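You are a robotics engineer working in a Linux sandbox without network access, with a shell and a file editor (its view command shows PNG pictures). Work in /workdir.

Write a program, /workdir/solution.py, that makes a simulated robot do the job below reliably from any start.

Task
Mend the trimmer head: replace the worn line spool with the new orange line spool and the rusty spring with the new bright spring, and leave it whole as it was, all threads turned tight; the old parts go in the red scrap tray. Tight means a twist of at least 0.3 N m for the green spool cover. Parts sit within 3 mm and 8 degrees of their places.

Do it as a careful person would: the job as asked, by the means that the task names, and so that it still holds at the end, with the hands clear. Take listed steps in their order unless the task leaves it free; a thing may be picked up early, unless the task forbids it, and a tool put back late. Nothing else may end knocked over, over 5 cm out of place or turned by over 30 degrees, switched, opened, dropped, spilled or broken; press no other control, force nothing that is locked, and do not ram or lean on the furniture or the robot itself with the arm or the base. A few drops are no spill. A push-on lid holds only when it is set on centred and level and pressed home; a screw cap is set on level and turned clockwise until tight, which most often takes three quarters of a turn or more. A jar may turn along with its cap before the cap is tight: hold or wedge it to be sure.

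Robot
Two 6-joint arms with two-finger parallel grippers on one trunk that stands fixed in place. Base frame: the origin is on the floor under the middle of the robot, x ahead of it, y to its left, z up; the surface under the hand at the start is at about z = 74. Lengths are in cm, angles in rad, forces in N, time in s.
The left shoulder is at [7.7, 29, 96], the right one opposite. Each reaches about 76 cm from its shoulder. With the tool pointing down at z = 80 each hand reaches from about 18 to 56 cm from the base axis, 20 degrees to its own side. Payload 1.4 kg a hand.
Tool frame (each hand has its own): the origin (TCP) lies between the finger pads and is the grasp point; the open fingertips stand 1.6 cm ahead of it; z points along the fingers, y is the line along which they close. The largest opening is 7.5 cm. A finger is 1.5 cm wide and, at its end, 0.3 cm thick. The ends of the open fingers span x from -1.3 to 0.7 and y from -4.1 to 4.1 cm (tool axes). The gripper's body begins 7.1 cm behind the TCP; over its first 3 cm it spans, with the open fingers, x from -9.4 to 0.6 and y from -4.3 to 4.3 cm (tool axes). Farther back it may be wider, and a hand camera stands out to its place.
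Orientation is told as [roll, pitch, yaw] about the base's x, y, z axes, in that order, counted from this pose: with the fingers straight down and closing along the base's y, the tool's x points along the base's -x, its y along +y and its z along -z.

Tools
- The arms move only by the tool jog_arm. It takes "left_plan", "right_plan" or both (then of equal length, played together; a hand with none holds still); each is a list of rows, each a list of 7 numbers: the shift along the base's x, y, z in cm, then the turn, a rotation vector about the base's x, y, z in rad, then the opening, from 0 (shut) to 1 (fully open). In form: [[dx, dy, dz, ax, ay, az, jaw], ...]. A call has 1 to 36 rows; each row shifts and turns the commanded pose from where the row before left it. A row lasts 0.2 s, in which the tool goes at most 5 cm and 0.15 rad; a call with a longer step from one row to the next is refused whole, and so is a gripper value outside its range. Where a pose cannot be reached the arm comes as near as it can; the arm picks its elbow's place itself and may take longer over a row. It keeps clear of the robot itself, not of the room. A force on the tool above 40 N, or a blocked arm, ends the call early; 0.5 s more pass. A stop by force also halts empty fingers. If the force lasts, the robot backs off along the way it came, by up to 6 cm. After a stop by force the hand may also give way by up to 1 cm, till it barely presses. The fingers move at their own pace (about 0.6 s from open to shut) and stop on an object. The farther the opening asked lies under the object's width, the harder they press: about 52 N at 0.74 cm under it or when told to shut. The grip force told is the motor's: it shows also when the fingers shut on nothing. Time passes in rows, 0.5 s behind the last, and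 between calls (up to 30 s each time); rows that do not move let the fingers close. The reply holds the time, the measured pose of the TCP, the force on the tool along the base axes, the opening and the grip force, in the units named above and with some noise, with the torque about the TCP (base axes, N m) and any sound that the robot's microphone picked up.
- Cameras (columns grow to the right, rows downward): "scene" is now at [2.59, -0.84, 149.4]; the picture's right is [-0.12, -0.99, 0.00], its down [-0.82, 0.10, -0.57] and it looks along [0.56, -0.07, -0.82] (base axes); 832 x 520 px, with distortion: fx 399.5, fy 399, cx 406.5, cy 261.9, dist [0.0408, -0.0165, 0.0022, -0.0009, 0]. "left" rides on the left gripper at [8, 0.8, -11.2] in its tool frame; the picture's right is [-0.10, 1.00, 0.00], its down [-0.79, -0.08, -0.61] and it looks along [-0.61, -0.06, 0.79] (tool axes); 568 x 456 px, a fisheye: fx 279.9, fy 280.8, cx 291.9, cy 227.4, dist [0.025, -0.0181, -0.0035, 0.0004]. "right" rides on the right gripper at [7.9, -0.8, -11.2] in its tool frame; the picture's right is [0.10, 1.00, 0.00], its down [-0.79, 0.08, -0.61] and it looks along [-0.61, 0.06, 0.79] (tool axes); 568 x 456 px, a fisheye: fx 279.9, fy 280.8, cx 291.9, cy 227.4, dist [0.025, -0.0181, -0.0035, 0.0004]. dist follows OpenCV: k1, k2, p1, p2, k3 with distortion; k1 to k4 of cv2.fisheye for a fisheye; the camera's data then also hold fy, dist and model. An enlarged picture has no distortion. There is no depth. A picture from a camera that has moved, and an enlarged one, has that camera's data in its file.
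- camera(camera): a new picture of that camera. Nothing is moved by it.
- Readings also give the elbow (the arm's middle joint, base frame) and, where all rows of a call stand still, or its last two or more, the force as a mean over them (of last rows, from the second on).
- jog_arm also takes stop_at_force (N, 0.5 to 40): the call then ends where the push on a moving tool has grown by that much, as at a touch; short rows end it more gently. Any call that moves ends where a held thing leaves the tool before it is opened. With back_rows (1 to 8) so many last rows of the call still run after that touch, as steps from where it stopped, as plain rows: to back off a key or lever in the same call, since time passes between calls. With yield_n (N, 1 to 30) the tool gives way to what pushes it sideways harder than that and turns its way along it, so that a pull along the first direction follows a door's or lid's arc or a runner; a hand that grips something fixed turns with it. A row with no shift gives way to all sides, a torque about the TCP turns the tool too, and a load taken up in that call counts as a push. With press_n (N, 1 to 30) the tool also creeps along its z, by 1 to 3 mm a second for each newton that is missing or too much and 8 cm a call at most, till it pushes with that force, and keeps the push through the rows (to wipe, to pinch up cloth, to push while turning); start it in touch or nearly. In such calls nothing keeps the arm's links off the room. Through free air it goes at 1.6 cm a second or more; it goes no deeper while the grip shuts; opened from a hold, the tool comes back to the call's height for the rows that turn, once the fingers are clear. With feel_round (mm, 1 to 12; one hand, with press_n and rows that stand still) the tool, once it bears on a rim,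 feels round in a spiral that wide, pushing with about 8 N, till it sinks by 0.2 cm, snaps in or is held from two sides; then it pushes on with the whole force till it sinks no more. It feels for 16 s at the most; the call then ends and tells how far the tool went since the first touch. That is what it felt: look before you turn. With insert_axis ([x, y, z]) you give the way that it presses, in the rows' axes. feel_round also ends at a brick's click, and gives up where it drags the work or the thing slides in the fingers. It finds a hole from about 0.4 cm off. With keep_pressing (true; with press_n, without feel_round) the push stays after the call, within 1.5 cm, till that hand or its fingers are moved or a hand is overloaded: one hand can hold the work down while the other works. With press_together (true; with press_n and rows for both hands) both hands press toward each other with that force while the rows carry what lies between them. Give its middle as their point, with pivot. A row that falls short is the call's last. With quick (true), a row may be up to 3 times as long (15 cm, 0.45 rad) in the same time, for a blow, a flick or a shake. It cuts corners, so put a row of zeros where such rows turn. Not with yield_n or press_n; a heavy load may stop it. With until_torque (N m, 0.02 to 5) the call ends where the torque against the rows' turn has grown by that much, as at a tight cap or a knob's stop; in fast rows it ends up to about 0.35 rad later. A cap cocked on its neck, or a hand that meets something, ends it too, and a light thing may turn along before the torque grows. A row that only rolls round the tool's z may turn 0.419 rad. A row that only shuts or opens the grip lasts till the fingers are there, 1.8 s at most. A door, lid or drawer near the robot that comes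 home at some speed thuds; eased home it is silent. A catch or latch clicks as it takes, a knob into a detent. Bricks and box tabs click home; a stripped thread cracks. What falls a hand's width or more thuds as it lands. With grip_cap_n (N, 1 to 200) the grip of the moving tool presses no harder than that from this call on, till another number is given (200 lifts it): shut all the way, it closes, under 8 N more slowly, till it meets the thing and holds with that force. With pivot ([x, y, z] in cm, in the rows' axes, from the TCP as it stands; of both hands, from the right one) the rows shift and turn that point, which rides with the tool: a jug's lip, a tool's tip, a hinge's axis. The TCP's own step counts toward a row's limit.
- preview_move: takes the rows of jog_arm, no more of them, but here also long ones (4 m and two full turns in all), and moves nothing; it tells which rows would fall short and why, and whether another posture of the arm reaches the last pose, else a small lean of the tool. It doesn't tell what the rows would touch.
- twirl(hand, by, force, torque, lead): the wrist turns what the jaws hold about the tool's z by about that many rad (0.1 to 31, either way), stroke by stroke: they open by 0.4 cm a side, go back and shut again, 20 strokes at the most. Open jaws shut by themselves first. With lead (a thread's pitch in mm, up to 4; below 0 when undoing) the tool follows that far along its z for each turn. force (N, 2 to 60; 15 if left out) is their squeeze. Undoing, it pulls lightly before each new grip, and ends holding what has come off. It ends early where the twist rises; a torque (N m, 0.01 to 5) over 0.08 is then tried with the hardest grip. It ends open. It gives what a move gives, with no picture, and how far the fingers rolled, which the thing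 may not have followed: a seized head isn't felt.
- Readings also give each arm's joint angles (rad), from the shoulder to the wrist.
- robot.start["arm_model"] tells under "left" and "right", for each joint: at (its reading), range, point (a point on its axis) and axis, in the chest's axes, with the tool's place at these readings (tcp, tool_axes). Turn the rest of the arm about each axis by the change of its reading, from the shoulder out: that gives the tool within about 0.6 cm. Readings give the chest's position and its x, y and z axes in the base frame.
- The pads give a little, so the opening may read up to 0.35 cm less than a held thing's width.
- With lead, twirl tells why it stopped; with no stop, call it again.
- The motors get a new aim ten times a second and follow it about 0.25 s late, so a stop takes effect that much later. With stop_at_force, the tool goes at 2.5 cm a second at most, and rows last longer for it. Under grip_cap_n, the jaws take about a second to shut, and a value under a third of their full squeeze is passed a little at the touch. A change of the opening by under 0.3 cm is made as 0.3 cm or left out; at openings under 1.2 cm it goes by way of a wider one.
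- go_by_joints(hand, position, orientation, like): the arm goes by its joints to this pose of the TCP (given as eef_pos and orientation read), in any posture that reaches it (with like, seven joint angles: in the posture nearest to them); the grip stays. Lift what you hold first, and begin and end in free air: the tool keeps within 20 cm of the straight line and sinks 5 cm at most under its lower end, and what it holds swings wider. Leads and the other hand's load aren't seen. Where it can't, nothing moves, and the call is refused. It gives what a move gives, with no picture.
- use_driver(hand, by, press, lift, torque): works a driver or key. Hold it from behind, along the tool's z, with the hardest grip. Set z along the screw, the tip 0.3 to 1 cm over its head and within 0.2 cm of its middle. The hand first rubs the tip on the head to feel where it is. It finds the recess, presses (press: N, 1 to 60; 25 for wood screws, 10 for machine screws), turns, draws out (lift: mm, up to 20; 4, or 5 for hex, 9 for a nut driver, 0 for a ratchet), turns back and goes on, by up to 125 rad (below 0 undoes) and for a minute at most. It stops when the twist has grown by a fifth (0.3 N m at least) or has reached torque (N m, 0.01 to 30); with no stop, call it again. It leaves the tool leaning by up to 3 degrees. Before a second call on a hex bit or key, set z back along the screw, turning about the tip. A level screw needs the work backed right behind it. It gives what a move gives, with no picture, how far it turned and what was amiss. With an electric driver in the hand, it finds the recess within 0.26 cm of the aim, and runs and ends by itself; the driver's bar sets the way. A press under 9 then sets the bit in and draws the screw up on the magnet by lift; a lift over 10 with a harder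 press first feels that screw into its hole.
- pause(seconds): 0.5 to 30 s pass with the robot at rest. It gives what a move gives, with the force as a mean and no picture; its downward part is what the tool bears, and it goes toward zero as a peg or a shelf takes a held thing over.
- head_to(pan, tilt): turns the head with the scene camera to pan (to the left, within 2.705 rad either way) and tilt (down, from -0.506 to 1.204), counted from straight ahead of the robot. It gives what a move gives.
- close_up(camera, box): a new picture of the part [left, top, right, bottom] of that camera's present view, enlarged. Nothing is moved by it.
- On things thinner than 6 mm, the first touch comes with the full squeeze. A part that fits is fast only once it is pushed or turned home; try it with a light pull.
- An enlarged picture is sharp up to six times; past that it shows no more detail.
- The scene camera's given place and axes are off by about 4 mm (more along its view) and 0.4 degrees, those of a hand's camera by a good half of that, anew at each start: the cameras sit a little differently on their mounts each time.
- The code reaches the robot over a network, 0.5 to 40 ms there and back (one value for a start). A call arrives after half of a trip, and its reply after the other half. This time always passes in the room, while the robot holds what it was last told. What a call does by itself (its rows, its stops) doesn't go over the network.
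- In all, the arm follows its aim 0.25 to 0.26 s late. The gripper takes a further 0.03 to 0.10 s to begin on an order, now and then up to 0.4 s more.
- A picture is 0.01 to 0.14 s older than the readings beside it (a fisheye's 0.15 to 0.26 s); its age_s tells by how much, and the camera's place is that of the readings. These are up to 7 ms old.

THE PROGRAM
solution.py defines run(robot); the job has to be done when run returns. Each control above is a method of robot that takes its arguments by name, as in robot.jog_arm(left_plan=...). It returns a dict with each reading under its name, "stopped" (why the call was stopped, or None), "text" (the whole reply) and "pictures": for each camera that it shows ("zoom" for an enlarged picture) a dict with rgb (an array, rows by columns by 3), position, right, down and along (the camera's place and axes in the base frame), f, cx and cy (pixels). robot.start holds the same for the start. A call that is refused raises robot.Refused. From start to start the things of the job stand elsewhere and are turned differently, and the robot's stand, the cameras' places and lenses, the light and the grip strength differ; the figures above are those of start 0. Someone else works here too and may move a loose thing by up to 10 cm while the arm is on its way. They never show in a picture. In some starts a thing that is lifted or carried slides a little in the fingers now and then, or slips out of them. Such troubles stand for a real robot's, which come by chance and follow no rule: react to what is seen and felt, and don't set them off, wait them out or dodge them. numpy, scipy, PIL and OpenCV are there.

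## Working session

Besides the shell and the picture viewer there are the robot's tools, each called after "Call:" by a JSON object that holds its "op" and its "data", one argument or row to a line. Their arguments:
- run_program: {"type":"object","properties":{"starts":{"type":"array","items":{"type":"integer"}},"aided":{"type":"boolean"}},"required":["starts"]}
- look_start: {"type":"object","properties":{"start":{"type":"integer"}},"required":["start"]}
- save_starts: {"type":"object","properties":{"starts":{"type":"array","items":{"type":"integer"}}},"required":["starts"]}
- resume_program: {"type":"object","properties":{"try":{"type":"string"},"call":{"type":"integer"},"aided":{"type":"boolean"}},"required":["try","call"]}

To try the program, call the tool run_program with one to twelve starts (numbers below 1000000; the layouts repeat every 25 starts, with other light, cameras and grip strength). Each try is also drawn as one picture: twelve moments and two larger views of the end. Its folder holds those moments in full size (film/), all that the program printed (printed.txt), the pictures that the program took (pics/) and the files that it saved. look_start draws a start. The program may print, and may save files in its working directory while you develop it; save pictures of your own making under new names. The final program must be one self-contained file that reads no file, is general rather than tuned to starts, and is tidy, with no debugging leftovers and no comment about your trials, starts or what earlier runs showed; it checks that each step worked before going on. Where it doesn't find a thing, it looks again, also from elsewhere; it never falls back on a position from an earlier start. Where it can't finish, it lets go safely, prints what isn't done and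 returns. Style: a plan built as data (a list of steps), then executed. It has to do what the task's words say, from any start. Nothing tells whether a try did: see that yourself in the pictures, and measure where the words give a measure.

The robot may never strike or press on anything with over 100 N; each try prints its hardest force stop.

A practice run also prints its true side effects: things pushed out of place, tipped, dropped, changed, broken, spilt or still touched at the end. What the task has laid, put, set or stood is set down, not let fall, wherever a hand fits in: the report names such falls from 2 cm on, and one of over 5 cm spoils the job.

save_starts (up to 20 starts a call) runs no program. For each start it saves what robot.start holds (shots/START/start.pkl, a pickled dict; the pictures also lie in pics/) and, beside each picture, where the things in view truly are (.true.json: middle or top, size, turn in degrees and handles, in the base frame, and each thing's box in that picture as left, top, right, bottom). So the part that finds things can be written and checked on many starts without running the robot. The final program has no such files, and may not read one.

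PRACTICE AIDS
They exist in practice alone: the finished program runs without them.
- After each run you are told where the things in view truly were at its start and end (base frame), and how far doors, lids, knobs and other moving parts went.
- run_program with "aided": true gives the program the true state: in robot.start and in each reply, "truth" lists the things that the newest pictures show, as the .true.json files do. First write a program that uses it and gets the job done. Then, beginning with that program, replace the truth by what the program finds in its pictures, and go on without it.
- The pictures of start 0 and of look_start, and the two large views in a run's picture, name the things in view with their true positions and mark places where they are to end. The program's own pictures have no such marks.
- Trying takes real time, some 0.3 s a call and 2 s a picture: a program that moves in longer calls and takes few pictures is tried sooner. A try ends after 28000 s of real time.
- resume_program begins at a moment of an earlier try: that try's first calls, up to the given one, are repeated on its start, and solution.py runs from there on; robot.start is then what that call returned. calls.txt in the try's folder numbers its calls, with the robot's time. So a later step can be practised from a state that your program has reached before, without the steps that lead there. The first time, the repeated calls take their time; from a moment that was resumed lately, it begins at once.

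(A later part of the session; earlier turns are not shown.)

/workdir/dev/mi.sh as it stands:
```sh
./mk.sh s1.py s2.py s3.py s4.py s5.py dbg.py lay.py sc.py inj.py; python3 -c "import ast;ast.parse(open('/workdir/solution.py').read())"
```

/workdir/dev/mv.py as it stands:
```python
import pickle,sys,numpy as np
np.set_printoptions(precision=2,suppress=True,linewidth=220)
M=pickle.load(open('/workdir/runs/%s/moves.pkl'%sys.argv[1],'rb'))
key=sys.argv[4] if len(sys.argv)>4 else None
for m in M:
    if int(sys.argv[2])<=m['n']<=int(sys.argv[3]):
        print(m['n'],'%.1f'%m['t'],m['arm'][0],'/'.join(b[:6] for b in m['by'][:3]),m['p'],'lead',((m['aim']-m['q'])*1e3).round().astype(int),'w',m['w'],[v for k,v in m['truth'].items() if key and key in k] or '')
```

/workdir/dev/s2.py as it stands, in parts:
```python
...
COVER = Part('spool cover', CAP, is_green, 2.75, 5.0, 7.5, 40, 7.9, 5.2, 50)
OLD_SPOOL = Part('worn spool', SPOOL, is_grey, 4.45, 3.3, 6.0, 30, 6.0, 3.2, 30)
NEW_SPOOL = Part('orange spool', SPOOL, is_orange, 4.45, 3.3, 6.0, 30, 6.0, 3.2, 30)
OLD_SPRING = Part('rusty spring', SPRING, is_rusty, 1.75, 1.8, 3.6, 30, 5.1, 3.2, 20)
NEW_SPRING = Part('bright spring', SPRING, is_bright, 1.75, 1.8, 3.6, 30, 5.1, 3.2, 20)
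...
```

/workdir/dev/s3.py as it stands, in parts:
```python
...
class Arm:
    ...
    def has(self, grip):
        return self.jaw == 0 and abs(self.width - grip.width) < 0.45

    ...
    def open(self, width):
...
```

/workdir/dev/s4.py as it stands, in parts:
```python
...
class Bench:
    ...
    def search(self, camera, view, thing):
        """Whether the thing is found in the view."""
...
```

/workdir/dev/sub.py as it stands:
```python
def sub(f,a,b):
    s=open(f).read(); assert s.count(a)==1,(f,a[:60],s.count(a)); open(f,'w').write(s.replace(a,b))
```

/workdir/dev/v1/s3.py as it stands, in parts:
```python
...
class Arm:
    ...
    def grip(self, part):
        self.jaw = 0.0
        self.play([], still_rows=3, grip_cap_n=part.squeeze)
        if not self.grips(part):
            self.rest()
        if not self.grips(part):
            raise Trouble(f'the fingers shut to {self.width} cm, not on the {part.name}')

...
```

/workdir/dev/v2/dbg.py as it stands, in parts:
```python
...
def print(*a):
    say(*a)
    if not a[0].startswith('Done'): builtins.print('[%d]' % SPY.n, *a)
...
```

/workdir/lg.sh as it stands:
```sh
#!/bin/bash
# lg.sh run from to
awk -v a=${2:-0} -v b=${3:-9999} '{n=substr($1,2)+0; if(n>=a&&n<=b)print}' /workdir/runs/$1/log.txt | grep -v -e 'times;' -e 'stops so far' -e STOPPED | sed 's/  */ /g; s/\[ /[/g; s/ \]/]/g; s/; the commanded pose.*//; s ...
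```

Call:
{"op": "run_program", "data": {
  "starts": [1,2,3,4,5,6,13,14],
  "aided": true
}}

```text
start 1: the program ran to its end; ended at 376 s after 234 calls; force stops 0; side effects: none; picture: runs/038_start1/film.png
truly, at the start (base frame, cm): bright spring middle [45.1, 21.1, 75.4], turned -151.0 degrees; orange line spool middle [43.1, 29.8, 76.9], turned -113.0 degrees; green spool cover middle [51.0, 3.0, 80.2], turned -90.0 degrees; worn line spool middle [51.0, 3.0, 80.1], turned -90.0 degrees; trimmer scrap top [54.5, -35.0, 74.4], turned -90.0 degrees
truly, at the end (base frame, cm): bright spring middle [45.1, 21.1, 75.4], turned -151.0 degrees; orange line spool middle [43.1, 29.8, 76.9], turned -113.0 degrees; green spool cover middle [33.8, 2.8, 75.6], turned 1.0 degrees; worn line spool middle [50.9, 3.0, 80.1], turned -90.0 degrees; trimmer scrap top [54.5, -35.0, 74.4], turned -90.0 degrees; red scrap tray middle [54.5, -35.0, 75.5], turned -90.0 degrees
[172] Trouble in "unscrew the cover and set it aside": injected drop
[228] real 349s, cpu 9s, pics 37

start 2: the program ran to its end; ended at 323 s after 206 calls; force stops 0; side effects: none; picture: runs/038_start2/film.png
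truly, at the start (base frame, cm): bright spring middle [44.1, 13.5, 75.4], turned 8.0 degrees; orange line spool middle [50.5, 36.5, 76.9], turned -77.0 degrees; green spool cover middle [51.0, 3.0, 80.2], turned -90.0 degrees; worn line spool middle [51.0, 3.0, 80.1], turned -90.0 degrees; trimmer scrap top [54.5, -35.0, 74.4], turned -90.0 degrees
truly, at the end (base frame, cm): bright spring middle [44.1, 13.5, 75.4], turned 8.0 degrees; orange line spool middle [50.5, 36.5, 76.9], turned -77.0 degrees; green spool cover middle [34.2, 3.0, 75.6], turned -90.0 degrees; worn line spool middle [50.9, 3.1, 80.1], turned -90.0 degrees; trimmer scrap top [54.5, -35.0, 74.4], turned -90.0 degrees
[145] Trouble in "unscrew the cover and set it aside": injected drop
[197] real 299s, cpu 10s, pics 33

start 3: the program ran to its end; ended at 369 s after 235 calls; force stops 0; side effects: none; picture: runs/038_start3/film.png
truly, at the start (base frame, cm): bright spring middle [51.3, 22.0, 75.4], turned 81.0 degrees; orange line spool middle [45.8, 29.6, 76.9], turned -85.0 degrees; green spool cover middle [51.0, 3.0, 80.2], turned -90.0 degrees; worn line spool middle [51.0, 3.0, 80.1], turned -90.0 degrees; trimmer scrap top [54.5, -35.0, 74.4], turned -90.0 degrees
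truly, at the end (base frame, cm): bright spring middle [51.3, 22.0, 75.4], turned 81.0 degrees; orange line spool middle [45.8, 29.6, 76.9], turned -85.0 degrees; green spool cover middle [36.8, 3.0, 75.6], turned 96.0 degrees; worn line spool middle [50.8, 3.0, 80.1], turned -90.0 degrees; trimmer scrap top [54.5, -35.0, 74.4], turned -90.0 degrees; red scrap tray middle [54.5, -35.0, 75.5], turned -90.0 degrees
[145] Trouble in "unscrew the cover and set it aside": injected drop
[215] real 359s, cpu 13s, pics 37

start 4: the program ran to its end; ended at 389 s after 241 calls; force stops 0; side effects: none; picture: runs/038_start4/film.png
truly, at the start (base frame, cm): bright spring middle [50.2, 47.2, 75.4], turned 24.0 degrees; orange line spool middle [40.1, 18.5, 76.9], turned -143.0 degrees; green spool cover middle [51.0, 13.0, 80.2], turned -90.0 degrees; worn line spool middle [51.0, 13.0, 80.1], turned -90.0 degrees; trimmer scrap top [54.5, -25.0, 74.4], turned -90.0 degrees; red scrap tray middle [54.5, -25.0, 75.5], turned -90.0 degrees
truly, at the end (base frame, cm): bright spring middle [50.2, 47.2, 75.4], turned 24.0 degrees; orange line spool middle [40.1, 18.5, 76.9], turned -143.0 degrees; green spool cover middle [34.6, 6.0, 75.6], turned 123.0 degrees; worn line spool middle [50.9, 13.0, 80.1], turned -88.0 degrees; trimmer scrap top [54.5, -25.0, 74.4], turned -90.0 degrees
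[150] Trouble in "unscrew the cover and set it aside": injected drop
[223] real 379s, cpu 20s, pics 38

start 5: the program ran to its end; ended at 358 s after 230 calls; force stops 0; side effects: none; picture: runs/038_start5/film.png
truly, at the start (base frame, cm): orange line spool middle [42.0, 16.5, 76.9], turned 169.0 degrees; green spool cover middle [51.0, 3.0, 80.2], turned -90.0 degrees; worn line spool middle [51.0, 3.0, 80.1], turned -90.0 degrees; trimmer scrap top [54.5, -35.0, 74.4], turned -90.0 degrees
truly, at the end (base frame, cm): bright spring middle [63.3, 28.4, 75.4], turned 150.0 degrees; orange line spool middle [42.0, 16.5, 76.9], turned 169.0 degrees; green spool cover middle [36.8, 2.9, 75.6], turned 17.0 degrees; worn line spool middle [50.9, 3.1, 80.1], turned -90.0 degrees; trimmer scrap top [54.5, -35.0, 74.4], turned -90.0 degrees
[168] Trouble in "unscrew the cover and set it aside": injected drop
[224] real 328s, cpu 8s, pics 36

start 6: the program ran to its end; ended at 402 s after 240 calls; force stops 0; side effects: none; picture: runs/038_start6/film.png
truly, at the start (base frame, cm): bright spring middle [54.5, 13.4, 75.4], turned -54.0 degrees; orange line spool middle [55.4, 27.1, 76.9], turned -1.0 degrees; green spool cover middle [51.0, -7.0, 80.2], turned -90.0 degrees; worn line spool middle [51.0, -7.0, 80.1], turned -90.0 degrees; trimmer scrap top [54.5, -45.0, 74.4], turned -90.0 degrees
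truly, at the end (base frame, cm): bright spring middle [54.5, 13.4, 75.4], turned -54.0 degrees; orange line spool middle [55.4, 27.1, 76.9], turned -1.0 degrees; green spool cover middle [34.6, -2.3, 75.6], turned -101.0 degrees; worn line spool middle [50.9, -7.0, 80.1], turned -91.0 degrees; trimmer scrap top [54.5, -45.0, 74.4], turned -90.0 degrees; red scrap tray middle [54.5, -45.0, 75.5], turned -90.0 degrees
[145] Trouble in "unscrew the cover and set it aside": injected drop
[222] real 386s, cpu 23s, pics 38

start 13: the program ran to its end; ended at 331 s after 203 calls; force stops 0; side effects: none; picture: runs/038_start13/film.png
truly, at the start (base frame, cm): bright spring middle [40.9, -4.3, 75.4], turned -93.0 degrees; orange line spool middle [62.7, 23.4, 76.9], turned 7.0 degrees; green spool cover middle [51.0, -12.0, 80.2], turned -90.0 degrees; worn line spool middle [51.0, -12.0, 80.1], turned -90.0 degrees; trimmer scrap top [54.5, -50.0, 74.4], turned -90.0 degrees; red scrap tray middle [54.5, -50.0, 75.5], turned -90.0 degrees; leaflet middle [73.1, -13.8, 87.3], turned -97.0 degrees
truly, at the end (base frame, cm): bright spring middle [40.9, -4.3, 75.4], turned -93.0 degrees; orange line spool middle [62.7, 23.4, 76.9], turned 7.0 degrees; green spool cover middle [33.3, -12.0, 75.6], turned 73.0 degrees; worn line spool middle [50.9, -12.1, 80.1], turned -91.0 degrees; trimmer scrap top [54.5, -50.0, 74.4], turned -90.0 degrees; red scrap tray middle [54.5, -50.0, 75.5], turned -90.0 degrees
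[147] Trouble in "unscrew the cover and set it aside": injected drop
[197] real 316s, cpu 8s, pics 34

start 14: the program ran to its end; ended at 378 s after 227 calls; force stops 0; side effects: none; picture: runs/038_start14/film.png
truly, at the start (base frame, cm): bright spring middle [36.0, 5.4, 75.4], turned -64.0 degrees; orange line spool middle [55.1, 3.8, 76.9], turned -108.0 degrees; green spool cover middle [51.0, -17.0, 80.2], turned -90.0 degrees; worn line spool middle [51.0, -17.0, 80.1], turned -90.0 degrees; trimmer scrap top [54.5, -55.0, 74.4], turned -90.0 degrees; red scrap tray middle [54.5, -55.0, 75.5], turned -90.0 degrees
truly, at the end (base frame, cm): bright spring middle [36.0, 5.4, 75.4], turned -64.0 degrees; orange line spool middle [55.1, 3.8, 76.9], turned -108.0 degrees; green spool cover middle [37.4, -11.5, 75.6], turned -12.0 degrees; worn line spool middle [50.9, -17.0, 80.1], turned -90.0 degrees; trimmer scrap top [54.5, -55.0, 74.4], turned -90.0 degrees; red scrap tray middle [54.5, -55.0, 75.5], turned -90.0 degrees
[136] Trouble in "unscrew the cover and set it aside": injected drop
[209] real 372s, cpu 21s, pics 38
```

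```bash
cd /workdir; for s in 1 2 3 4 5 6 13 14; do echo $s $(grep -a -A400 INJECTED runs/038_start$s/log.txt | grep -a -e LEG -e ' grip' | sed 's/  */ /g; s/\[ /[/g; s/ \]/]/g; s/ z \[.*//; s/(\[.*//' | cut -c11-110); done; cd dev; cat > /tmp/e.py <<'EOF'
from sub import sub
sub('s3.py', 'return self.jaw == 0 and abs(self.width - grip.width) < 0.45', 'return self.jaw == 0 and max(grip.width - 0.45, 0.12) < self.width < grip.width + 0.45')
EOF
PYTHONPATH=. python3 /tmp/e.py; mkdir -p v6; cp s[1-5].py v6/; cat > sc.py <<'EOF'
SCENS = {
 0: [('lifted', OLD_SPOOL, [-1.5, 0, 1], 0, 0), ('insert', NEW_SPOOL, [0, 2, 0.5], 0, 0)],
 10: [('lifted', OLD_SPOOL, [0, -2.5, 1.5], 0, 0), ('insert', COVER, [-2, 0, 0.5], 0, 0)],
 11: [('lifted', OLD_SPRING, [0, -5.5, 2], 0, 0), ('insert', NEW_SPOOL, [0, 3.5, 0.5], 0, 0)],
 12: [('lifted', OLD_SPOOL, [3, -28, 1.5], 0, 0), ('insert', NEW_SPRING, [0, 3.8, 1], 0, 0)],
 15: [('lifted', OLD_SPOOL, [1.0, -1.0, 1], 0, 0), ('insert', COVER, [-0.8, 0, 0.5], 0, 0)],
 16: [('lifted', OLD_SPRING, [3, -26.5, 2], 0, 0), ('insert', COVER, [-6, 0, 0.5], 0, 0)],
 17: [('lifted', OLD_SPOOL, [0, -6.5, 1.5], 0, 0), ('insert', NEW_SPRING, [0, 2, 1], 0, 0)],
 18: [('lifted', OLD_SPRING, [0, -3.5, 2], 0, 0), ('insert', NEW_SPOOL, [0, 5, 0.5], 0, 0)],
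 19: [('lifted', OLD_SPRING, [0, -12, 2], 0, 0), ('insert', NEW_SPOOL, [-1, 0.5, 0.5], 0, 0)],
 20: [('lifted', OLD_SPOOL, [0, -3.7, 1.5], 0, 0), ('insert', NEW_SPRING, [0, 8, 1], 0, 0)],
 21: [('lifted', OLD_SPOOL, [0, -8, 1.5], 0, 0), ('insert', COVER, [-3.5, 0, 0.5], 0, 0)],
 24: [('lifted', OLD_SPRING, [0, -1.5, 2], 0, 0), ('insert', NEW_SPOOL, [0, 8.5, 0.5], 0, 0)],
}
EOF
./mi.sh
```

```text
1 LEG spool cover mat left lean 20.0 open 7.5 [50.75 3.21 80.86] 23 [34. 3. 73.54] 0 grip [49.13 3.57 83.65] 4.95
2 LEG spool cover mat left lean 20.0 open 7.5 [48.84 3.5 79.25] 58 [34. 3. 73.48] 0 grip [44.72 3.91 81.55] 4.95
3 LEG spool cover other hand left lean 160.0 open 3 [43.11 17.17 76.88] 179 [36. 0. 93.46] 90 grip [41.27 13.23 77.15] 0.24 grip [34.61 -3.55 92.99] 5.04
4 LEG spool cover other hand left lean 160.0 open 3 [46.35 -0.22 77.37] 178 [36. 0. 93.3] 90 grip [49.21 3.5 77.02] 0.31 grip [33.14 -2.28 94.69] 5.0
5 LEG spool cover mat left lean 20.0 open 7.5 [50.89 3.42 81.39] 25 [37. 3. 74.12] 0 grip [49.7 4.11 84.34] 5.11
6 LEG spool cover other hand right lean 140.0 open 3 [66.02 -5.12 77.19] 180 [36. 0. 93.7] 90 grip [62.13 -4.17 77.24] 0.34 grip [34.71 3.02 94.13] 5.04
13 LEG spool cover mat right lean 20.0 open 7.5 [51.43 -14.49 79.59] 59 [34. -12. 73.78] 0 grip [51.41 -16.88 80.87] 5.0
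14 LEG spool cover other hand right lean 160.0 open 3 [48.63 -4.69 77.88] 180 [36. 0. 94.31] 90 grip [45.94 -1.71 78.15] 0.2 grip [33.11 3.74 95.13] 5.04
```

Call:
{"op": "run_program", "data": {
  "starts": [0,10,11,12,15,16,17,18,19,20,21,24],
  "aided": true
}}

```text
start 0: the program ran to its end; ended at 977 s after 640 calls; force stops 0; side effects: none; picture: runs/039_start0/film.png
truly, at the start (base frame, cm): bright spring middle [48.6, 27.4, 75.4], turned 79.0 degrees; orange line spool middle [62.1, 15.1, 76.9], turned 174.0 degrees; green spool cover middle [51.0, 3.0, 80.2], turned -90.0 degrees; worn line spool middle [51.0, 3.0, 80.1], turned -90.0 degrees; trimmer scrap top [54.5, -35.0, 74.4], turned -90.0 degrees; red scrap tray middle [54.5, -35.0, 75.5], turned -90.0 degrees
truly, at the end (base frame, cm): orange line spool middle [50.9, 3.1, 80.1], turned 159.0 degrees; green spool cover middle [51.0, 3.0, 80.2], turned -39.0 degrees; worn line spool middle [53.6, -32.1, 77.3], turned -129.0 degrees; rusty spring middle [56.5, -40.1, 75.8], turned -138.0 degrees; trimmer scrap top [54.5, -35.0, 74.4], turned -90.0 degrees; red scrap tray middle [54.5, -35.0, 75.5], turned -90.0 degrees
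[201] Trouble in "put the worn spool in the scrap tray": injected drop
[370] Trouble in "set the orange spool over the spring": injected drop
[615] real 957s, cpu 50s, pics 117

start 10: the program ran to its end; ended at 992 s after 656 calls; force stops 0; side effects: none; picture: runs/039_start10/film.png
truly, at the start (base frame, cm): bright spring middle [45.3, 31.9, 75.4], turned 120.0 degrees; orange line spool middle [36.9, 16.3, 76.9], turned 158.0 degrees; green spool cover middle [51.0, 3.0, 80.2], turned -90.0 degrees; worn line spool middle [51.0, 3.0, 80.1], turned -90.0 degrees; trimmer scrap top [54.5, -35.0, 74.4], turned -90.0 degrees
truly, at the end (base frame, cm): orange line spool middle [50.9, 3.0, 80.1], turned 150.0 degrees; green spool cover middle [51.0, 3.0, 80.2], turned -61.0 degrees; worn line spool middle [53.8, -32.2, 77.3], turned -128.0 degrees; rusty spring middle [56.5, -40.1, 75.8], turned -132.0 degrees; trimmer scrap top [54.5, -35.0, 74.4], turned -90.0 degrees; red scrap tray middle [54.5, -35.0, 75.5], turned -90.0 degrees
[198] Trouble in "put the worn spool in the scrap tray": injected drop
[436] Trouble in "set the cover on and screw it tight": injected drop
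[631] real 942s, cpu 47s, pics 117

start 11: the program ran to its end; ended at 1089 s after 723 calls; force stops 0; side effects: none; picture: runs/039_start11/film.png
truly, at the start (base frame, cm): bright spring middle [52.7, 16.9, 75.4], turned -69.0 degrees; orange line spool middle [50.5, 25.1, 76.9], turned 31.0 degrees; green spool cover middle [51.0, 3.0, 80.2], turned -90.0 degrees; worn line spool middle [51.0, 3.0, 80.1], turned -90.0 degrees; trimmer scrap top [54.5, -35.0, 74.4], turned -90.0 degrees
truly, at the end (base frame, cm): bright spring middle [51.0, 3.0, 78.6], turned -87.0 degrees; orange line spool middle [51.0, 3.0, 80.1], turned -56.0 degrees; green spool cover middle [51.0, 3.0, 80.2], turned -136.0 degrees; worn line spool middle [54.0, -32.1, 77.3], turned -128.0 degrees; rusty spring middle [56.7, -40.2, 75.3], turned 91.0 degrees; trimmer scrap top [54.5, -35.0, 74.4], turned -90.0 degrees; red scrap tray middle [54.5, -35.0, 75.5], turned -90.0 degrees
[225] Trouble in "put the rusty spring in the scrap tray": something holds the right hand back
[270] Trouble in "put the rusty spring in the scrap tray": injected drop
[406] Trouble in "set the orange spool over the spring": injected drop
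[662] real 1111s, cpu 125s, pics 136

start 12: the program ran to its end; ended at 1114 s after 772 calls; force stops 0; side effects: none; picture: runs/039_start12/film.png
truly, at the start (base frame, cm): bright spring middle [53.5, 34.2, 75.4], turned -105.0 degrees; orange line spool middle [57.9, 24.9, 76.9], turned 53.0 degrees; green spool cover middle [51.0, 3.0, 80.2], turned -90.0 degrees; worn line spool middle [51.0, 3.0, 80.1], turned -90.0 degrees; trimmer scrap top [54.5, -35.0, 74.4], turned -90.0 degrees; red scrap tray middle [54.5, -35.0, 75.5], turned -90.0 degrees
truly, at the end (base frame, cm): bright spring middle [51.0, 2.9, 78.6], turned -104.0 degrees; orange line spool middle [51.0, 3.0, 80.1], turned 26.0 degrees; green spool cover middle [51.0, 3.0, 80.2], turned -37.0 degrees; worn line spool middle [56.1, -34.0, 77.1], turned 126.0 degrees; rusty spring middle [51.8, -29.0, 75.8], turned -165.0 degrees; trimmer scrap top [54.5, -35.0, 74.4], turned -90.0 degrees; red scrap tray middle [54.5, -35.0, 75.5], turned -90.0 degrees
[199] Trouble in "put the worn spool in the scrap tray": injected drop
[282] Trouble in "set the bright spring on its post": injected drop
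[669] real 1073s, cpu 78s, pics 126

start 15: the program ran to its end; ended at 1052 s after 693 calls; force stops 0; side effects: none; picture: runs/039_start15/film.png
truly, at the start (base frame, cm): bright spring middle [30.1, 17.7, 75.4], turned 94.0 degrees; orange line spool middle [65.0, 29.5, 76.9], turned -96.0 degrees; green spool cover middle [51.0, 13.0, 80.2], turned -90.0 degrees; worn line spool middle [51.0, 13.0, 80.1], turned -90.0 degrees; trimmer scrap top [54.5, -25.0, 74.4], turned -90.0 degrees; red scrap tray middle [54.5, -25.0, 75.5], turned -90.0 degrees
truly, at the end (base frame, cm): bright spring middle [50.9, 13.0, 78.6], turned 115.0 degrees; orange line spool middle [50.9, 13.0, 80.1], turned -116.0 degrees; green spool cover middle [51.0, 13.0, 80.2], turned 121.0 degrees; worn line spool middle [54.2, -22.0, 77.3], turned -118.0 degrees; rusty spring middle [53.7, -30.0, 75.8], turned -134.0 degrees; trimmer scrap top [54.5, -25.0, 74.4], turned -90.0 degrees
[187] Trouble in "put the worn spool in the scrap tray": injected drop
[390] Trouble in "set the cover on and screw it tight": injected drop
[635] real 1032s, cpu 76s, pics 120

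start 16: the program ran to its end; ended at 1141 s after 731 calls; force stops 0; side effects: none; picture: runs/039_start16/film.png
truly, at the start (base frame, cm): bright spring middle [43.5, 30.2, 75.4], turned -138.0 degrees; orange line spool middle [54.2, 24.1, 76.9], turned -134.0 degrees; green spool cover middle [51.0, 3.0, 80.2], turned -90.0 degrees; worn line spool middle [51.0, 3.0, 80.1], turned -90.0 degrees; trimmer scrap top [54.5, -35.0, 74.4], turned -90.0 degrees; red scrap tray middle [54.5, -35.0, 75.5], turned -90.0 degrees
truly, at the end (base frame, cm): orange line spool middle [50.9, 3.0, 80.1], turned -153.0 degrees; green spool cover middle [51.0, 3.0, 80.2], turned 136.0 degrees; worn line spool middle [53.5, -32.1, 77.3], turned -127.0 degrees; rusty spring middle [56.3, -40.3, 75.8], turned -147.0 degrees; trimmer scrap top [54.5, -35.0, 74.4], turned -90.0 degrees
[250] Trouble in "put the rusty spring in the scrap tray": injected drop
[425] Trouble in "set the cover on and screw it tight": injected drop
[691] real 1065s, cpu 54s, pics 123

start 17: the program ran to its end; ended at 1129 s after 798 calls; force stops 0; side effects: none; picture: runs/039_start17/film.png
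truly, at the start (base frame, cm): bright spring middle [53.4, 25.0, 75.4], turned -172.0 degrees; orange line spool middle [51.0, 32.8, 76.9], turned 85.0 degrees; green spool cover middle [51.0, 13.0, 80.2], turned -90.0 degrees; worn line spool middle [51.0, 13.0, 80.1], turned -90.0 degrees; trimmer scrap top [54.5, -25.0, 74.4], turned -90.0 degrees; red scrap tray middle [54.5, -25.0, 75.5], turned -90.0 degrees
truly, at the end (base frame, cm): bright spring middle [50.9, 13.0, 78.6], turned 26.0 degrees; orange line spool middle [51.0, 13.0, 80.1], turned 61.0 degrees; green spool cover middle [51.0, 13.0, 80.2], turned -157.0 degrees; worn line spool middle [54.2, -22.2, 77.3], turned -125.0 degrees; rusty spring middle [57.2, -30.3, 75.8], turned -134.0 degrees; trimmer scrap top [54.5, -25.0, 74.4], turned -90.0 degrees
[173] Trouble in "put the worn spool in the scrap tray": injected drop
[299] Trouble in "set the bright spring on its post": injected drop
[687] real 1087s, cpu 91s, pics 132

start 18: the program ran to its end; ended at 972 s after 631 calls; force stops 0; side effects: none; picture: runs/039_start18/film.png
truly, at the start (base frame, cm): bright spring middle [50.1, 35.9, 75.4], turned -150.0 degrees; orange line spool middle [44.4, 25.3, 76.9], turned -135.0 degrees; green spool cover middle [51.0, 13.0, 80.2], turned -90.0 degrees; worn line spool middle [51.0, 13.0, 80.1], turned -90.0 degrees; trimmer scrap top [54.5, -25.0, 74.4], turned -90.0 degrees; red scrap tray middle [54.5, -25.0, 75.5], turned -90.0 degrees
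truly, at the end (base frame, cm): bright spring middle [50.9, 13.0, 78.6], turned -179.0 degrees; orange line spool middle [50.9, 13.0, 80.1], turned -145.0 degrees; green spool cover middle [51.0, 13.0, 80.2], turned -25.0 degrees; worn line spool middle [54.1, -22.3, 77.3], turned -126.0 degrees; rusty spring middle [55.8, -30.1, 75.4], turned 1.0 degrees; trimmer scrap top [54.5, -25.0, 74.4], turned -90.0 degrees
[231] Trouble in "put the rusty spring in the scrap tray": injected drop
[358] Trouble in "set the orange spool over the spring": injected drop
[592] real 961s, cpu 83s, pics 118

start 19: the program ran to its end; ended at 1013 s after 665 calls; force stops 0; side effects: none; picture: runs/039_start19/film.png
truly, at the start (base frame, cm): bright spring middle [43.9, 24.4, 75.4], turned 166.0 degrees; orange line spool middle [56.3, 20.9, 76.9], turned 18.0 degrees; green spool cover middle [51.0, -7.0, 80.2], turned -90.0 degrees; worn line spool middle [51.0, -7.0, 80.1], turned -90.0 degrees; trimmer scrap top [54.5, -45.0, 74.4], turned -90.0 degrees; red scrap tray middle [54.5, -45.0, 75.5], turned -90.0 degrees
truly, at the end (base frame, cm): bright spring middle [50.9, -7.0, 78.6], turned 135.0 degrees; orange line spool middle [51.0, -7.0, 80.1], turned -13.0 degrees; green spool cover middle [51.0, -7.0, 80.2], turned -167.0 degrees; worn line spool middle [53.8, -42.1, 77.3], turned -131.0 degrees; rusty spring middle [56.1, -49.6, 75.4], turned 136.0 degrees; trimmer scrap top [54.5, -45.0, 74.4], turned -90.0 degrees; red scrap tray middle [54.5, -45.0, 75.5], turned -90.0 degrees
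[207] Trouble in "put the rusty spring in the scrap tray": injected drop
[349] Trouble in "set the orange spool over the spring": injected drop
[422] Trouble in "set the cover on and screw it tight": the right hand does not see the spool cover where it was
[632] real 998s, cpu 84s, pics 124

start 20: the program ran to its end; ended at 1031 s after 672 calls; force stops 0; side effects: none; picture: runs/039_start20/film.png
truly, at the start (base frame, cm): bright spring middle [37.2, 5.5, 75.4], turned -166.0 degrees; orange line spool middle [51.5, 3.7, 76.9], turned 150.0 degrees; green spool cover middle [51.0, -12.0, 80.2], turned -90.0 degrees; worn line spool middle [51.0, -12.0, 80.1], turned -90.0 degrees; trimmer scrap top [54.5, -50.0, 74.4], turned -90.0 degrees; red scrap tray middle [54.5, -50.0, 75.5], turned -90.0 degrees
truly, at the end (base frame, cm): bright spring middle [50.9, -12.1, 78.6], turned 96.0 degrees; orange line spool middle [50.9, -12.1, 80.1], turned 135.0 degrees; green spool cover middle [51.0, -12.0, 80.2], turned 178.0 degrees; worn line spool middle [52.3, -50.0, 77.3], turned -129.0 degrees; rusty spring middle [55.5, -55.0, 75.8], turned -138.0 degrees; trimmer scrap top [54.5, -50.0, 74.4], turned -90.0 degrees; red scrap tray middle [54.5, -50.0, 75.5], turned -90.0 degrees
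[177] Trouble in "put the worn spool in the scrap tray": injected drop
[309] Trouble in "set the bright spring on its post": injected drop
[433] Trouble in "set the cover on and screw it tight": something holds the right hand back
[646] real 969s, cpu 62s, pics 118

start 21: the program crashed; ended at 0 s after 0 calls; force stops 0; side effects: none; picture: runs/039_start21/film.png
truly, at the start (base frame, cm): bright spring middle [50.4, 14.4, 75.4], turned 32.0 degrees; orange line spool middle [58.9, 30.5, 76.9], turned -64.0 degrees; green spool cover middle [51.0, 3.0, 80.2], turned -90.0 degrees; worn line spool middle [51.0, 3.0, 80.1], turned -90.0 degrees; trimmer scrap top [54.5, -35.0, 74.4], turned -90.0 degrees
truly, at the end (base frame, cm): bright spring middle [50.4, 14.4, 75.4], turned 32.0 degrees; orange line spool middle [58.9, 30.5, 76.9], turned -64.0 degrees; green spool cover middle [51.0, 3.0, 80.2], turned -90.0 degrees; worn line spool middle [51.0, 3.0, 80.1], turned -90.0 degrees; trimmer scrap top [54.5, -35.0, 74.4], turned -90.0 degrees
Traceback (most recent call last):
  File "solution.py", line 1683, in run
    SCEN = list(SCENS[min(LAY, key=lambda k: np.hypot(*np.subtract(LAY[k], key[:2])))])
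                ~~~~~^^^^^^^^^^^^^^^^^^^^^^^^^^^^^^^^^^^^^^^^^^^^^^^^^^^^^^^^^^^^^^^^^
KeyError: 6

start 24: the program ran to its end; ended at 1160 s after 775 calls; force stops 0; side effects: none; picture: runs/039_start24/film.png
truly, at the start (base frame, cm): bright spring middle [43.4, 11.3, 75.4], turned 124.0 degrees; orange line spool middle [53.2, 20.9, 76.9], turned -60.0 degrees; green spool cover middle [51.0, -7.0, 80.2], turned -90.0 degrees; worn line spool middle [51.0, -7.0, 80.1], turned -90.0 degrees; trimmer scrap top [54.5, -45.0, 74.4], turned -90.0 degrees
truly, at the end (base frame, cm): bright spring middle [51.0, -7.0, 78.6], turned 105.0 degrees; orange line spool middle [51.0, -7.0, 80.1], turned -100.0 degrees; green spool cover middle [51.0, -7.0, 80.2], turned -14.0 degrees; worn line spool middle [53.7, -41.9, 77.3], turned -129.0 degrees; rusty spring middle [52.6, -50.0, 75.8], turned 174.0 degrees; trimmer scrap top [54.5, -45.0, 74.4], turned -90.0 degrees; red scrap tray middle [54.5, -45.0, 75.5], turned -90.0 degrees
[223] Trouble in "put the rusty spring in the scrap tray": injected drop
[356] Trouble in "set the orange spool over the spring": injected drop
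[383] Trouble in "set the orange spool over the spring": the left hand does not see the orange spool where it was
[408] Trouble in "set the orange spool over the spring": the left hand does not see the orange spool where it was
[688] real 1120s, cpu 86s, pics 137
```

```bash
cd /workdir; ./lg.sh 039_start11 205 226 | grep -v 'fit#.* S ' | tail -6; python3 dev/mv.py 039_start11 218 226 rusty | cut -c1-160; echo; ./lg.sh 039_start20 418 434 | tail -6; python3 dev/mv.py 039_start20 424 434 cover | cut -c1-160; echo; ./lg.sh 039_start24 356 440 | grep -e INJ -e 'SEEN orange' -e LEG -e Trouble | cut -c1-150
```

```text
[210 326s] LEG rusty spring tray right lean -70.0 open 2.8 [52.8 3.34 78.1] 90 [58.21 -40.14 75.3] 90 z [0.32 0.26 -0.91] [0.34 0. -0.94]
[214 347s] fit#44 H board m0.74 [51.24 2.86 74.7] d [0.15 -0.18 -0.15] ax [-0.7 0.1] 
[216 348s] fit#45 H rusty spring m0.30 [52.54 2.22 77.88] d [0.08 0.24 -0.21] ax [-14.1 -55.5] ([52.4, 2.0, 78.1], -15.0, 90)
[219 352s] fit#46 H board m0.67 [51.28 2.84 74.83] d [0.18 -0.2 -0.02] ax [0. -0.] 
[221 353s] fit#47 H rusty spring m0.26 [52.51 2.12 77.97] d [-0. -0.11 0.11] ax [-15.2 -55.2] ([52.4, 2.0, 78.1], -15.0, 90)
[225 359s] Trouble in "put the rusty spring in the scrap tray": something holds the right hand back
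218 352.2 r carrie/close_/take_b [52.    1.92 81.15] lead [ -9  30  13 -17   5 -17] w 2.7 [([52.4, 2.0, 78.1], -15.0, 90)]
220 353.4 r carrie/close_/sight [51.82  2.11 81.15] lead [ -9  28  15 -19   3 -18] w 2.7 [([52.4, 2.0, 78.1], -15.0, 90)]
222 355.2 r follow/slide/go [51.9   1.89 81.03] lead [-11 -28  17 -22   0  16] w 2.7 [([52.4, 2.0, 78.1], -15.0, 90)]
223 357.3 r follow/slide/go [51.88  1.85 80.69] lead [-15  55  38 -64  11  12] w 2.7 [([52.4, 2.0, 78.1], -15.0, 90)]
224 358.2 r settle/grasp/pick [51.89  1.82 80.6 ] lead [-20  80  41 -82  12   7] w 2.7 [([52.4, 2.0, 78.1], -15.0, 90)]
225 359.3 r ease_o/settle/grasp [51.82  1.93 80.91] lead [-2  7 -1 -3  1  1] w 2.7 [([52.4, 2.0, 78.1], -15.0, 90)]
226 360.4 l let_go/carry_/run [ 20.04  47.02 100.24] lead [0 0 0 0 0 0] w 7.47 [([52.4, 2.0, 78.1], -15.0, 90)]

[422 664s] fit#93 H spool cover m1.00 [36.55 -9.22 74.4] d [-0.24 0.25 0.04] ax [0.1 -0.1] ([36.4, -9.2, 75.6], -143.0, 0)
[425 668s] fit#94 H spool cover m0.99 [36.45 -9.22 74.24] d [-0.1 0. -0.16] ax [0.3 -0.1] ([36.4, -9.2, 75.6], -143.0, 0)
[433 676s] Trouble in "set the cover on and screw it tight": something holds the right hand back
424 667.6 r carrie/close_/sight [35.99 -9.61 77.86] lead [  8  19  10 -15  14  14] w 7.5 [([36.4, -9.2, 75.6], -143.0, 0)]
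426 669.9 r follow/slide/go [35.87 -9.59 76.2 ] lead [  6  33  23 -50   1  11] w 7.5 [([36.4, -9.2, 75.6], -143.0, 0)]
427 670.8 r settle/grasp/pick [35.89 -9.58 76.2 ] lead [  4  40   9 -67   0  12] w 7.5 [([36.4, -9.2, 75.6], -143.0, 0)]
428 671.7 r settle/grasp/pick [35.92 -9.57 76.19] lead [  1  47  -2 -84  -1  13] w 7.5 [([36.4, -9.2, 75.6], -143.0, 0)]
429 672.7 r settle/grasp/pick [36.99 -8.81 76.21] lead [  0  46  -7 -49  -1  14] w 7.5 [([37.6, -8.3, 75.6], -143.0, 0)]
430 673.6 r settle/grasp/pick [37.03 -8.94 76.22] lead [ 1 28 30 -2 -3 14] w 7.5 [([37.6, -8.3, 75.6], -143.0, 0)]
431 674.5 r settle/grasp/pick [36.9  -8.82 76.25] lead [ 2 16 39 32 -4 14] w 7.5 [([37.6, -8.3, 75.6], -143.0, 0)]
432 675.5 r settle/grasp/pick [36.87 -8.85 76.25] lead [-2 15 41 50 -3 15] w 7.5 [([37.6, -8.3, 75.6], -143.0, 0)]
433 676.4 r ease_o/settle/grasp [37.   -8.84 76.31] lead [ 1  1  1  2 -3  0] w 7.5 [([37.6, -8.3, 75.6], -143.0, 0)]
434 677.4 l let_go/carry_/run [ 19.92  46.68 100.14] lead [0 0 0 0 0 0] w 7.5 [([37.6, -8.3, 75.6], -143.0, 0)]

[356 574s] INJECTED orange spool [0, 8.5, 0.5] 0 0 ([53.8, 19.2, 76.7], -55.0, 122)
[356 574s] Trouble in "set the orange spool over the spring": injected drop
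[367 587s] SEEN orange spool [55.87 16.83 75.27] 122 ([54.2, 16.6, 76.7], -22.0, 122)
[373 604s] SEEN orange spool [54.86 17.77 75.15] 122 ([54.2, 16.6, 76.7], -22.0, 122)
[375 611s] LEG orange spool mat left lean -80.0 open 4.3 [57.27 17.27 76.67] 122 [40.52 9.84 74.69] 20 z [0.65 -0.14 -0.75] [-0.45 -0.74 -0.5]
[383 627s] Trouble in "set the orange spool over the spring": the left hand does not see the orange spool where it was
[392 640s] SEEN orange spool [58.39 13.83 75.04] 122 ([56.5, 13.6, 76.7], 19.0, 122)
[398 658s] SEEN orange spool [57.85 14.35 75.45] 122 ([56.5, 13.6, 76.7], 19.0, 122)
[399 668s] LEG orange spool mat left lean -80.0 open 4.3 [60.25 13.78 76.96] 122 [40.52 9.84 74.69] 20 z [0.65 -0.15 -0.75] [-0.45 -0.74 -0.5]
[408 686s] Trouble in "set the orange spool over the spring": the left hand does not see the orange spool where it was
[415 700s] SEEN orange spool [61.08 12.86 74.82] 121 ([58.9, 12.6, 76.7], -34.0, 120)
[421 713s] SEEN orange spool [60.37 13.05 75.91] 121 ([58.9, 12.6, 76.7], -34.0, 120)
[422 723s] LEG orange spool mat left lean -80.0 open 6.0 [62.54 14.22 77.42] 121 [40.52 9.84 74.69] 20 z [0.58 0.31 -0.75] [-0.45 -0.74 -0.5]
```

```bash
cd /workdir; cat > dev/t34.py <<'EOF'
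import re,glob,numpy as np,collections,sys
np.set_printoptions(precision=2,suppress=True)
D=collections.defaultdict(list); H=collections.defaultdict(list)
for r in sorted(glob.glob('/workdir/runs/%s*/log.txt'%sys.argv[1])):
    L=open(r,errors='ignore').read().split('\n')
    for a,b in zip(L,L[1:]):
        if ' settle ' in a and '  grip ' in b:
            w=float(re.search(r'\] ([\d.]+)',b.split('grip')[1]).group(1))
            v=[np.array(x.split(),float) for x in re.findall(r'\[([-\d. ]+)\]',a.split('settle')[1])]
            D[round(w)].append([*v[0],*v[1],int(a.split()[-1])])
        if '  hold ' in a:
            v=np.array(re.findall(r'\[([-\d. ]+)\]',a.split('hold')[1])[0].split(),float); H[round(float(a.split()[-1]))].append(v)
for w,x in D.items():
    x=np.array(x); print('width',w,len(x),'first dz',np.percentile(x[:,2],[1,10,50,90,99]),'last dz',np.percentile(x[:,5],[1,10,50,90,99]),'last xy',np.percentile(np.hypot(x[:,3],x[:,4]),[50,90,99,100]),'n',np.percentile(x[:,6],[50,90,99]))
for w,x in H.items(): print(w,len(x),np.percentile(np.array(x)[:,2],[0,10,50,90,100]))
EOF
python3 dev/t34.py '03[56]'; for r in runs/0{28,29,34,35,36,39}*; do awk '/INJECTED/{exit} /SEEN rusty/{print FILENAME, $0; exit}' $r/log.txt; done | grep -v '\] 0 ' | cut -c1-140; python3 dev/mv.py 039_start11 172 184 worn rusty | cut -c1-200
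```

```text
width 5 311 first dz [-0.3  -0.22 -0.11  0.07  0.27] last dz [-0.22 -0.14 -0.05  0.09  0.23] last xy [0.1  0.16 0.25 0.37] n [2. 5. 8.]
width 3 51 first dz [-0.59 -0.33 -0.15  0.11  0.51] last dz [-0.18 -0.15 -0.08  0.04  0.18] last xy [0.06 0.1  0.13 0.14] n [2. 4. 6.]
width 2 48 first dz [-0.66 -0.27 -0.15  0.08  0.3 ] last dz [-0.23 -0.19 -0.07  0.05  0.15] last xy [0.06 0.12 0.16 0.16] n [2.   4.3  5.53]
5 73 [3.02 3.15 3.23 3.5  3.98]
3 76 [4.39 4.65 4.83 5.01 5.18]
2 77 [1.8  1.93 2.19 2.34 2.84]
runs/039_start11/log.txt [206 326s]   SEEN rusty spring [52.44  1.99 78.1 ] 90 ([52.4, 2.0, 78.1], -15.0, 90)
173 280.4 r carrie/close_/take_b [50.64  3.14 86.78] lead [  6  27 -13 -18   0 -12] w 5.99 [([50.8, 3.0, 80.1], -90.0, 0)]
175 282.9 r follow/slide/go [50.73  2.67 83.62] lead [  9 -32   1  -7 -10 -16] w 5.99 [([50.8, 3.0, 80.1], -90.0, 0)]
176 283.9 r carrie/close_/take_b [50.72  2.68 83.63] lead [  9 -32   1  -7 -10 -17] w 5.99 [([50.8, 3.0, 80.1], -90.0, 0)]
178 285.8 r follow/slide/go [50.75  2.7  81.61] lead [ 10 -39  19 -20  -9 -16] w 5.99 [([50.8, 3.0, 80.1], -90.0, 0)]
179 286.7 r settle/grasp/pick [50.81  3.04 82.22] lead [  7 -36  13 -16 -12 -16] w 5.99 [([50.8, 3.0, 80.1], -90.0, 0)]
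180 287.6 r settle/grasp/pick [50.69  2.94 82.02] lead [  4 -35   7 -12  -9 -12] w 5.99 [([50.8, 3.0, 80.1], -90.0, 0)]
181 289.7 r shut/grasp/pick [50.79  2.89 82.03] lead [  3 -35   7 -10 -16 -10] w 3.29 [([50.9, 3.0, 80.2], -89.0, 0)]
182 293.2 r follow/slide/go [50.77  2.82 84.14] lead [  3 -33 -38  37  -8  -8] w 3.29 [([50.8, 3.0, 82.2], -89.0, 0)]
183 295.4 r follow/slide/go [50.75  2.83 87.29] lead [  3  -8 -12  10  -9  -9] w 3.29 [([50.8, 3.0, 85.5], -89.0, 0)]
184 299.8 r follow/slide/go [ 53.4  -32.13  86.29] lead [ -9 -41  17 -24 -14  16] w 3.29 [([53.1, -30.9, 84.6], -128.0, 2)]
```

```bash
cd /workdir/dev && ls && cat mk.sh md.sh && wc -l s?.py && cat s1.py
```

```text
an2.py
arm.py
base.py
dbg.py
dv.py
e1.py
e2.py
e3.py
e4.py
e5.py
e6.py
e7.py
e8.py
e9.py
helix.py
inj.py
keep.py
kin.py
lay.py
md.sh
mi.sh
mk.sh
model.py
mont.py
mv.py
off.py
plot.py
reach.py
s1.py
s2.py
s3.py
s4.py
s5.py
sc.py
sub.py
t1.py
t10.py
t11.py
t12.py
t13.py
t14.py
t15.py
t16.py
t17.py
t18.py
t19.py
t2.py
t20.py
t21.py
t22.py
t23.py
t24.py
t25.py
t26.py
t27.py
t28.py
t29.py
t3.py
t30.py
t31.py
t32.py
t33.py
t34.py
t4.py
t5.py
t6.py
t7.py
t8.py
t9.py
v1
v2
v3
v4
v5
v6
vis.py
x.py
#!/bin/bash
cd /workdir/dev; cat "$@" > ../solution.py
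./mk.sh s1.py s2.py s3.py s4.py s5.py dbg.py
  111 s1.py
  466 s2.py
  218 s3.py
  245 s4.py
  510 s5.py
   14 sc.py
 1564 total
"""Mends the trimmer head: cover off, old spool and spring to the scrap tray, new ones in, cover on tight.

Lengths are in cm, angles in rad. A thing's pose is that of the middle of its foot, with z along its axis.
Things are found by fitting their shapes to pictures. The head's board is the landmark on which each hand
corrects its readings before close work. The plan stands at the end of the file.
"""
from contextlib import suppress
from dataclasses import dataclass, replace
from functools import partial
from itertools import islice, product
from typing import Callable

import cv2
import numpy as np
from scipy.ndimage import gaussian_filter1d
from scipy.spatial.transform import Rotation

DEG = np.pi / 180
UP = np.array([0.0, 0.0, 1.0])
FINGERS_DOWN = np.diag([-1.0, 1.0, -1.0])
UPSIDE_DOWN = np.diag([1.0, -1.0, -1.0])


class Trouble(Exception):
    """What is seen or felt is not what the step needs."""


class OutOfView(Trouble):
    pass


# ---------------------------------------------------------------- geometry

def unit(v):
    return v / (np.linalg.norm(v, axis=-1, keepdims=True) + 1e-12)


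def rotation(vector):
    return Rotation.from_rotvec(vector).as_matrix()


def rotation_vector(matrix):
    return Rotation.from_matrix(matrix).as_rotvec()


def radial(angle):
    return np.stack([np.cos(angle), np.sin(angle), np.zeros_like(angle)], axis=-1)


def circle(count):
    return radial(np.linspace(0, 2 * np.pi, count, endpoint=False))


def tilted(*degrees):
    """Axes that are tilted by these angles in directions all round."""
    return [rotation(tilt * DEG * axis) for tilt in degrees for axis in circle(1 + round(11 * np.sin(tilt * DEG)))]


def apart(a, b):
    """The distance as seen from above."""
    return np.linalg.norm((a - b)[..., :2], axis=-1)


class Pose:
    def __init__(self, p=(0, 0, 0), R=np.eye(3)):
        self.p, self.R = np.array(p, float), R

    def __matmul__(self, other):
        return Pose(self.p + self.R @ other.p, self.R @ other.R)

    def inverse(self):
        return Pose(-self.p @ self.R, self.R.T)

    def place(self, points):
        return self.p + np.asarray(points) @ self.R.T

    def local(self, points):
        return (points - self.p) @ self.R

    def raised(self, by):
        return Pose(self.p + by * UP, self.R)

    def spun(self, angle):
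        return Pose(self.p, self.R @ rotation(angle * UP))

    def aligned(self, other):
        """This pose, brought to the other's place and axis by the smallest turn."""
        normal = np.cross(self.R[:, 2], other.R[:, 2])
        angle = np.arctan2(np.linalg.norm(normal), self.R[:, 2] @ other.R[:, 2])
        return Pose(other.p, rotation(angle * unit(normal)) @ self.R)

    def way_to(self, other):
        return other.p - self.p, rotation_vector(other.R @ self.R.T)

    def is_near(self, other, distance, angle):
        return bool(np.all(np.linalg.norm(self.way_to(other), axis=1) < [distance, angle]))

    def line_to(self, other, shares):
        shift, turn = self.way_to(other)
        return [Pose(self.p + k * shift, rotation(k * turn) @ self.R) for k in shares]

    @property
    def tilt(self):
        return np.arccos(np.clip(self.R[2, 2], -1, 1))


def tool_axes(yaw, lean):
    """The fingers point down, leaning toward the direction yaw."""
    return rotation(yaw * UP) @ rotation([0, -lean, 0]) @ FINGERS_DOWN
```

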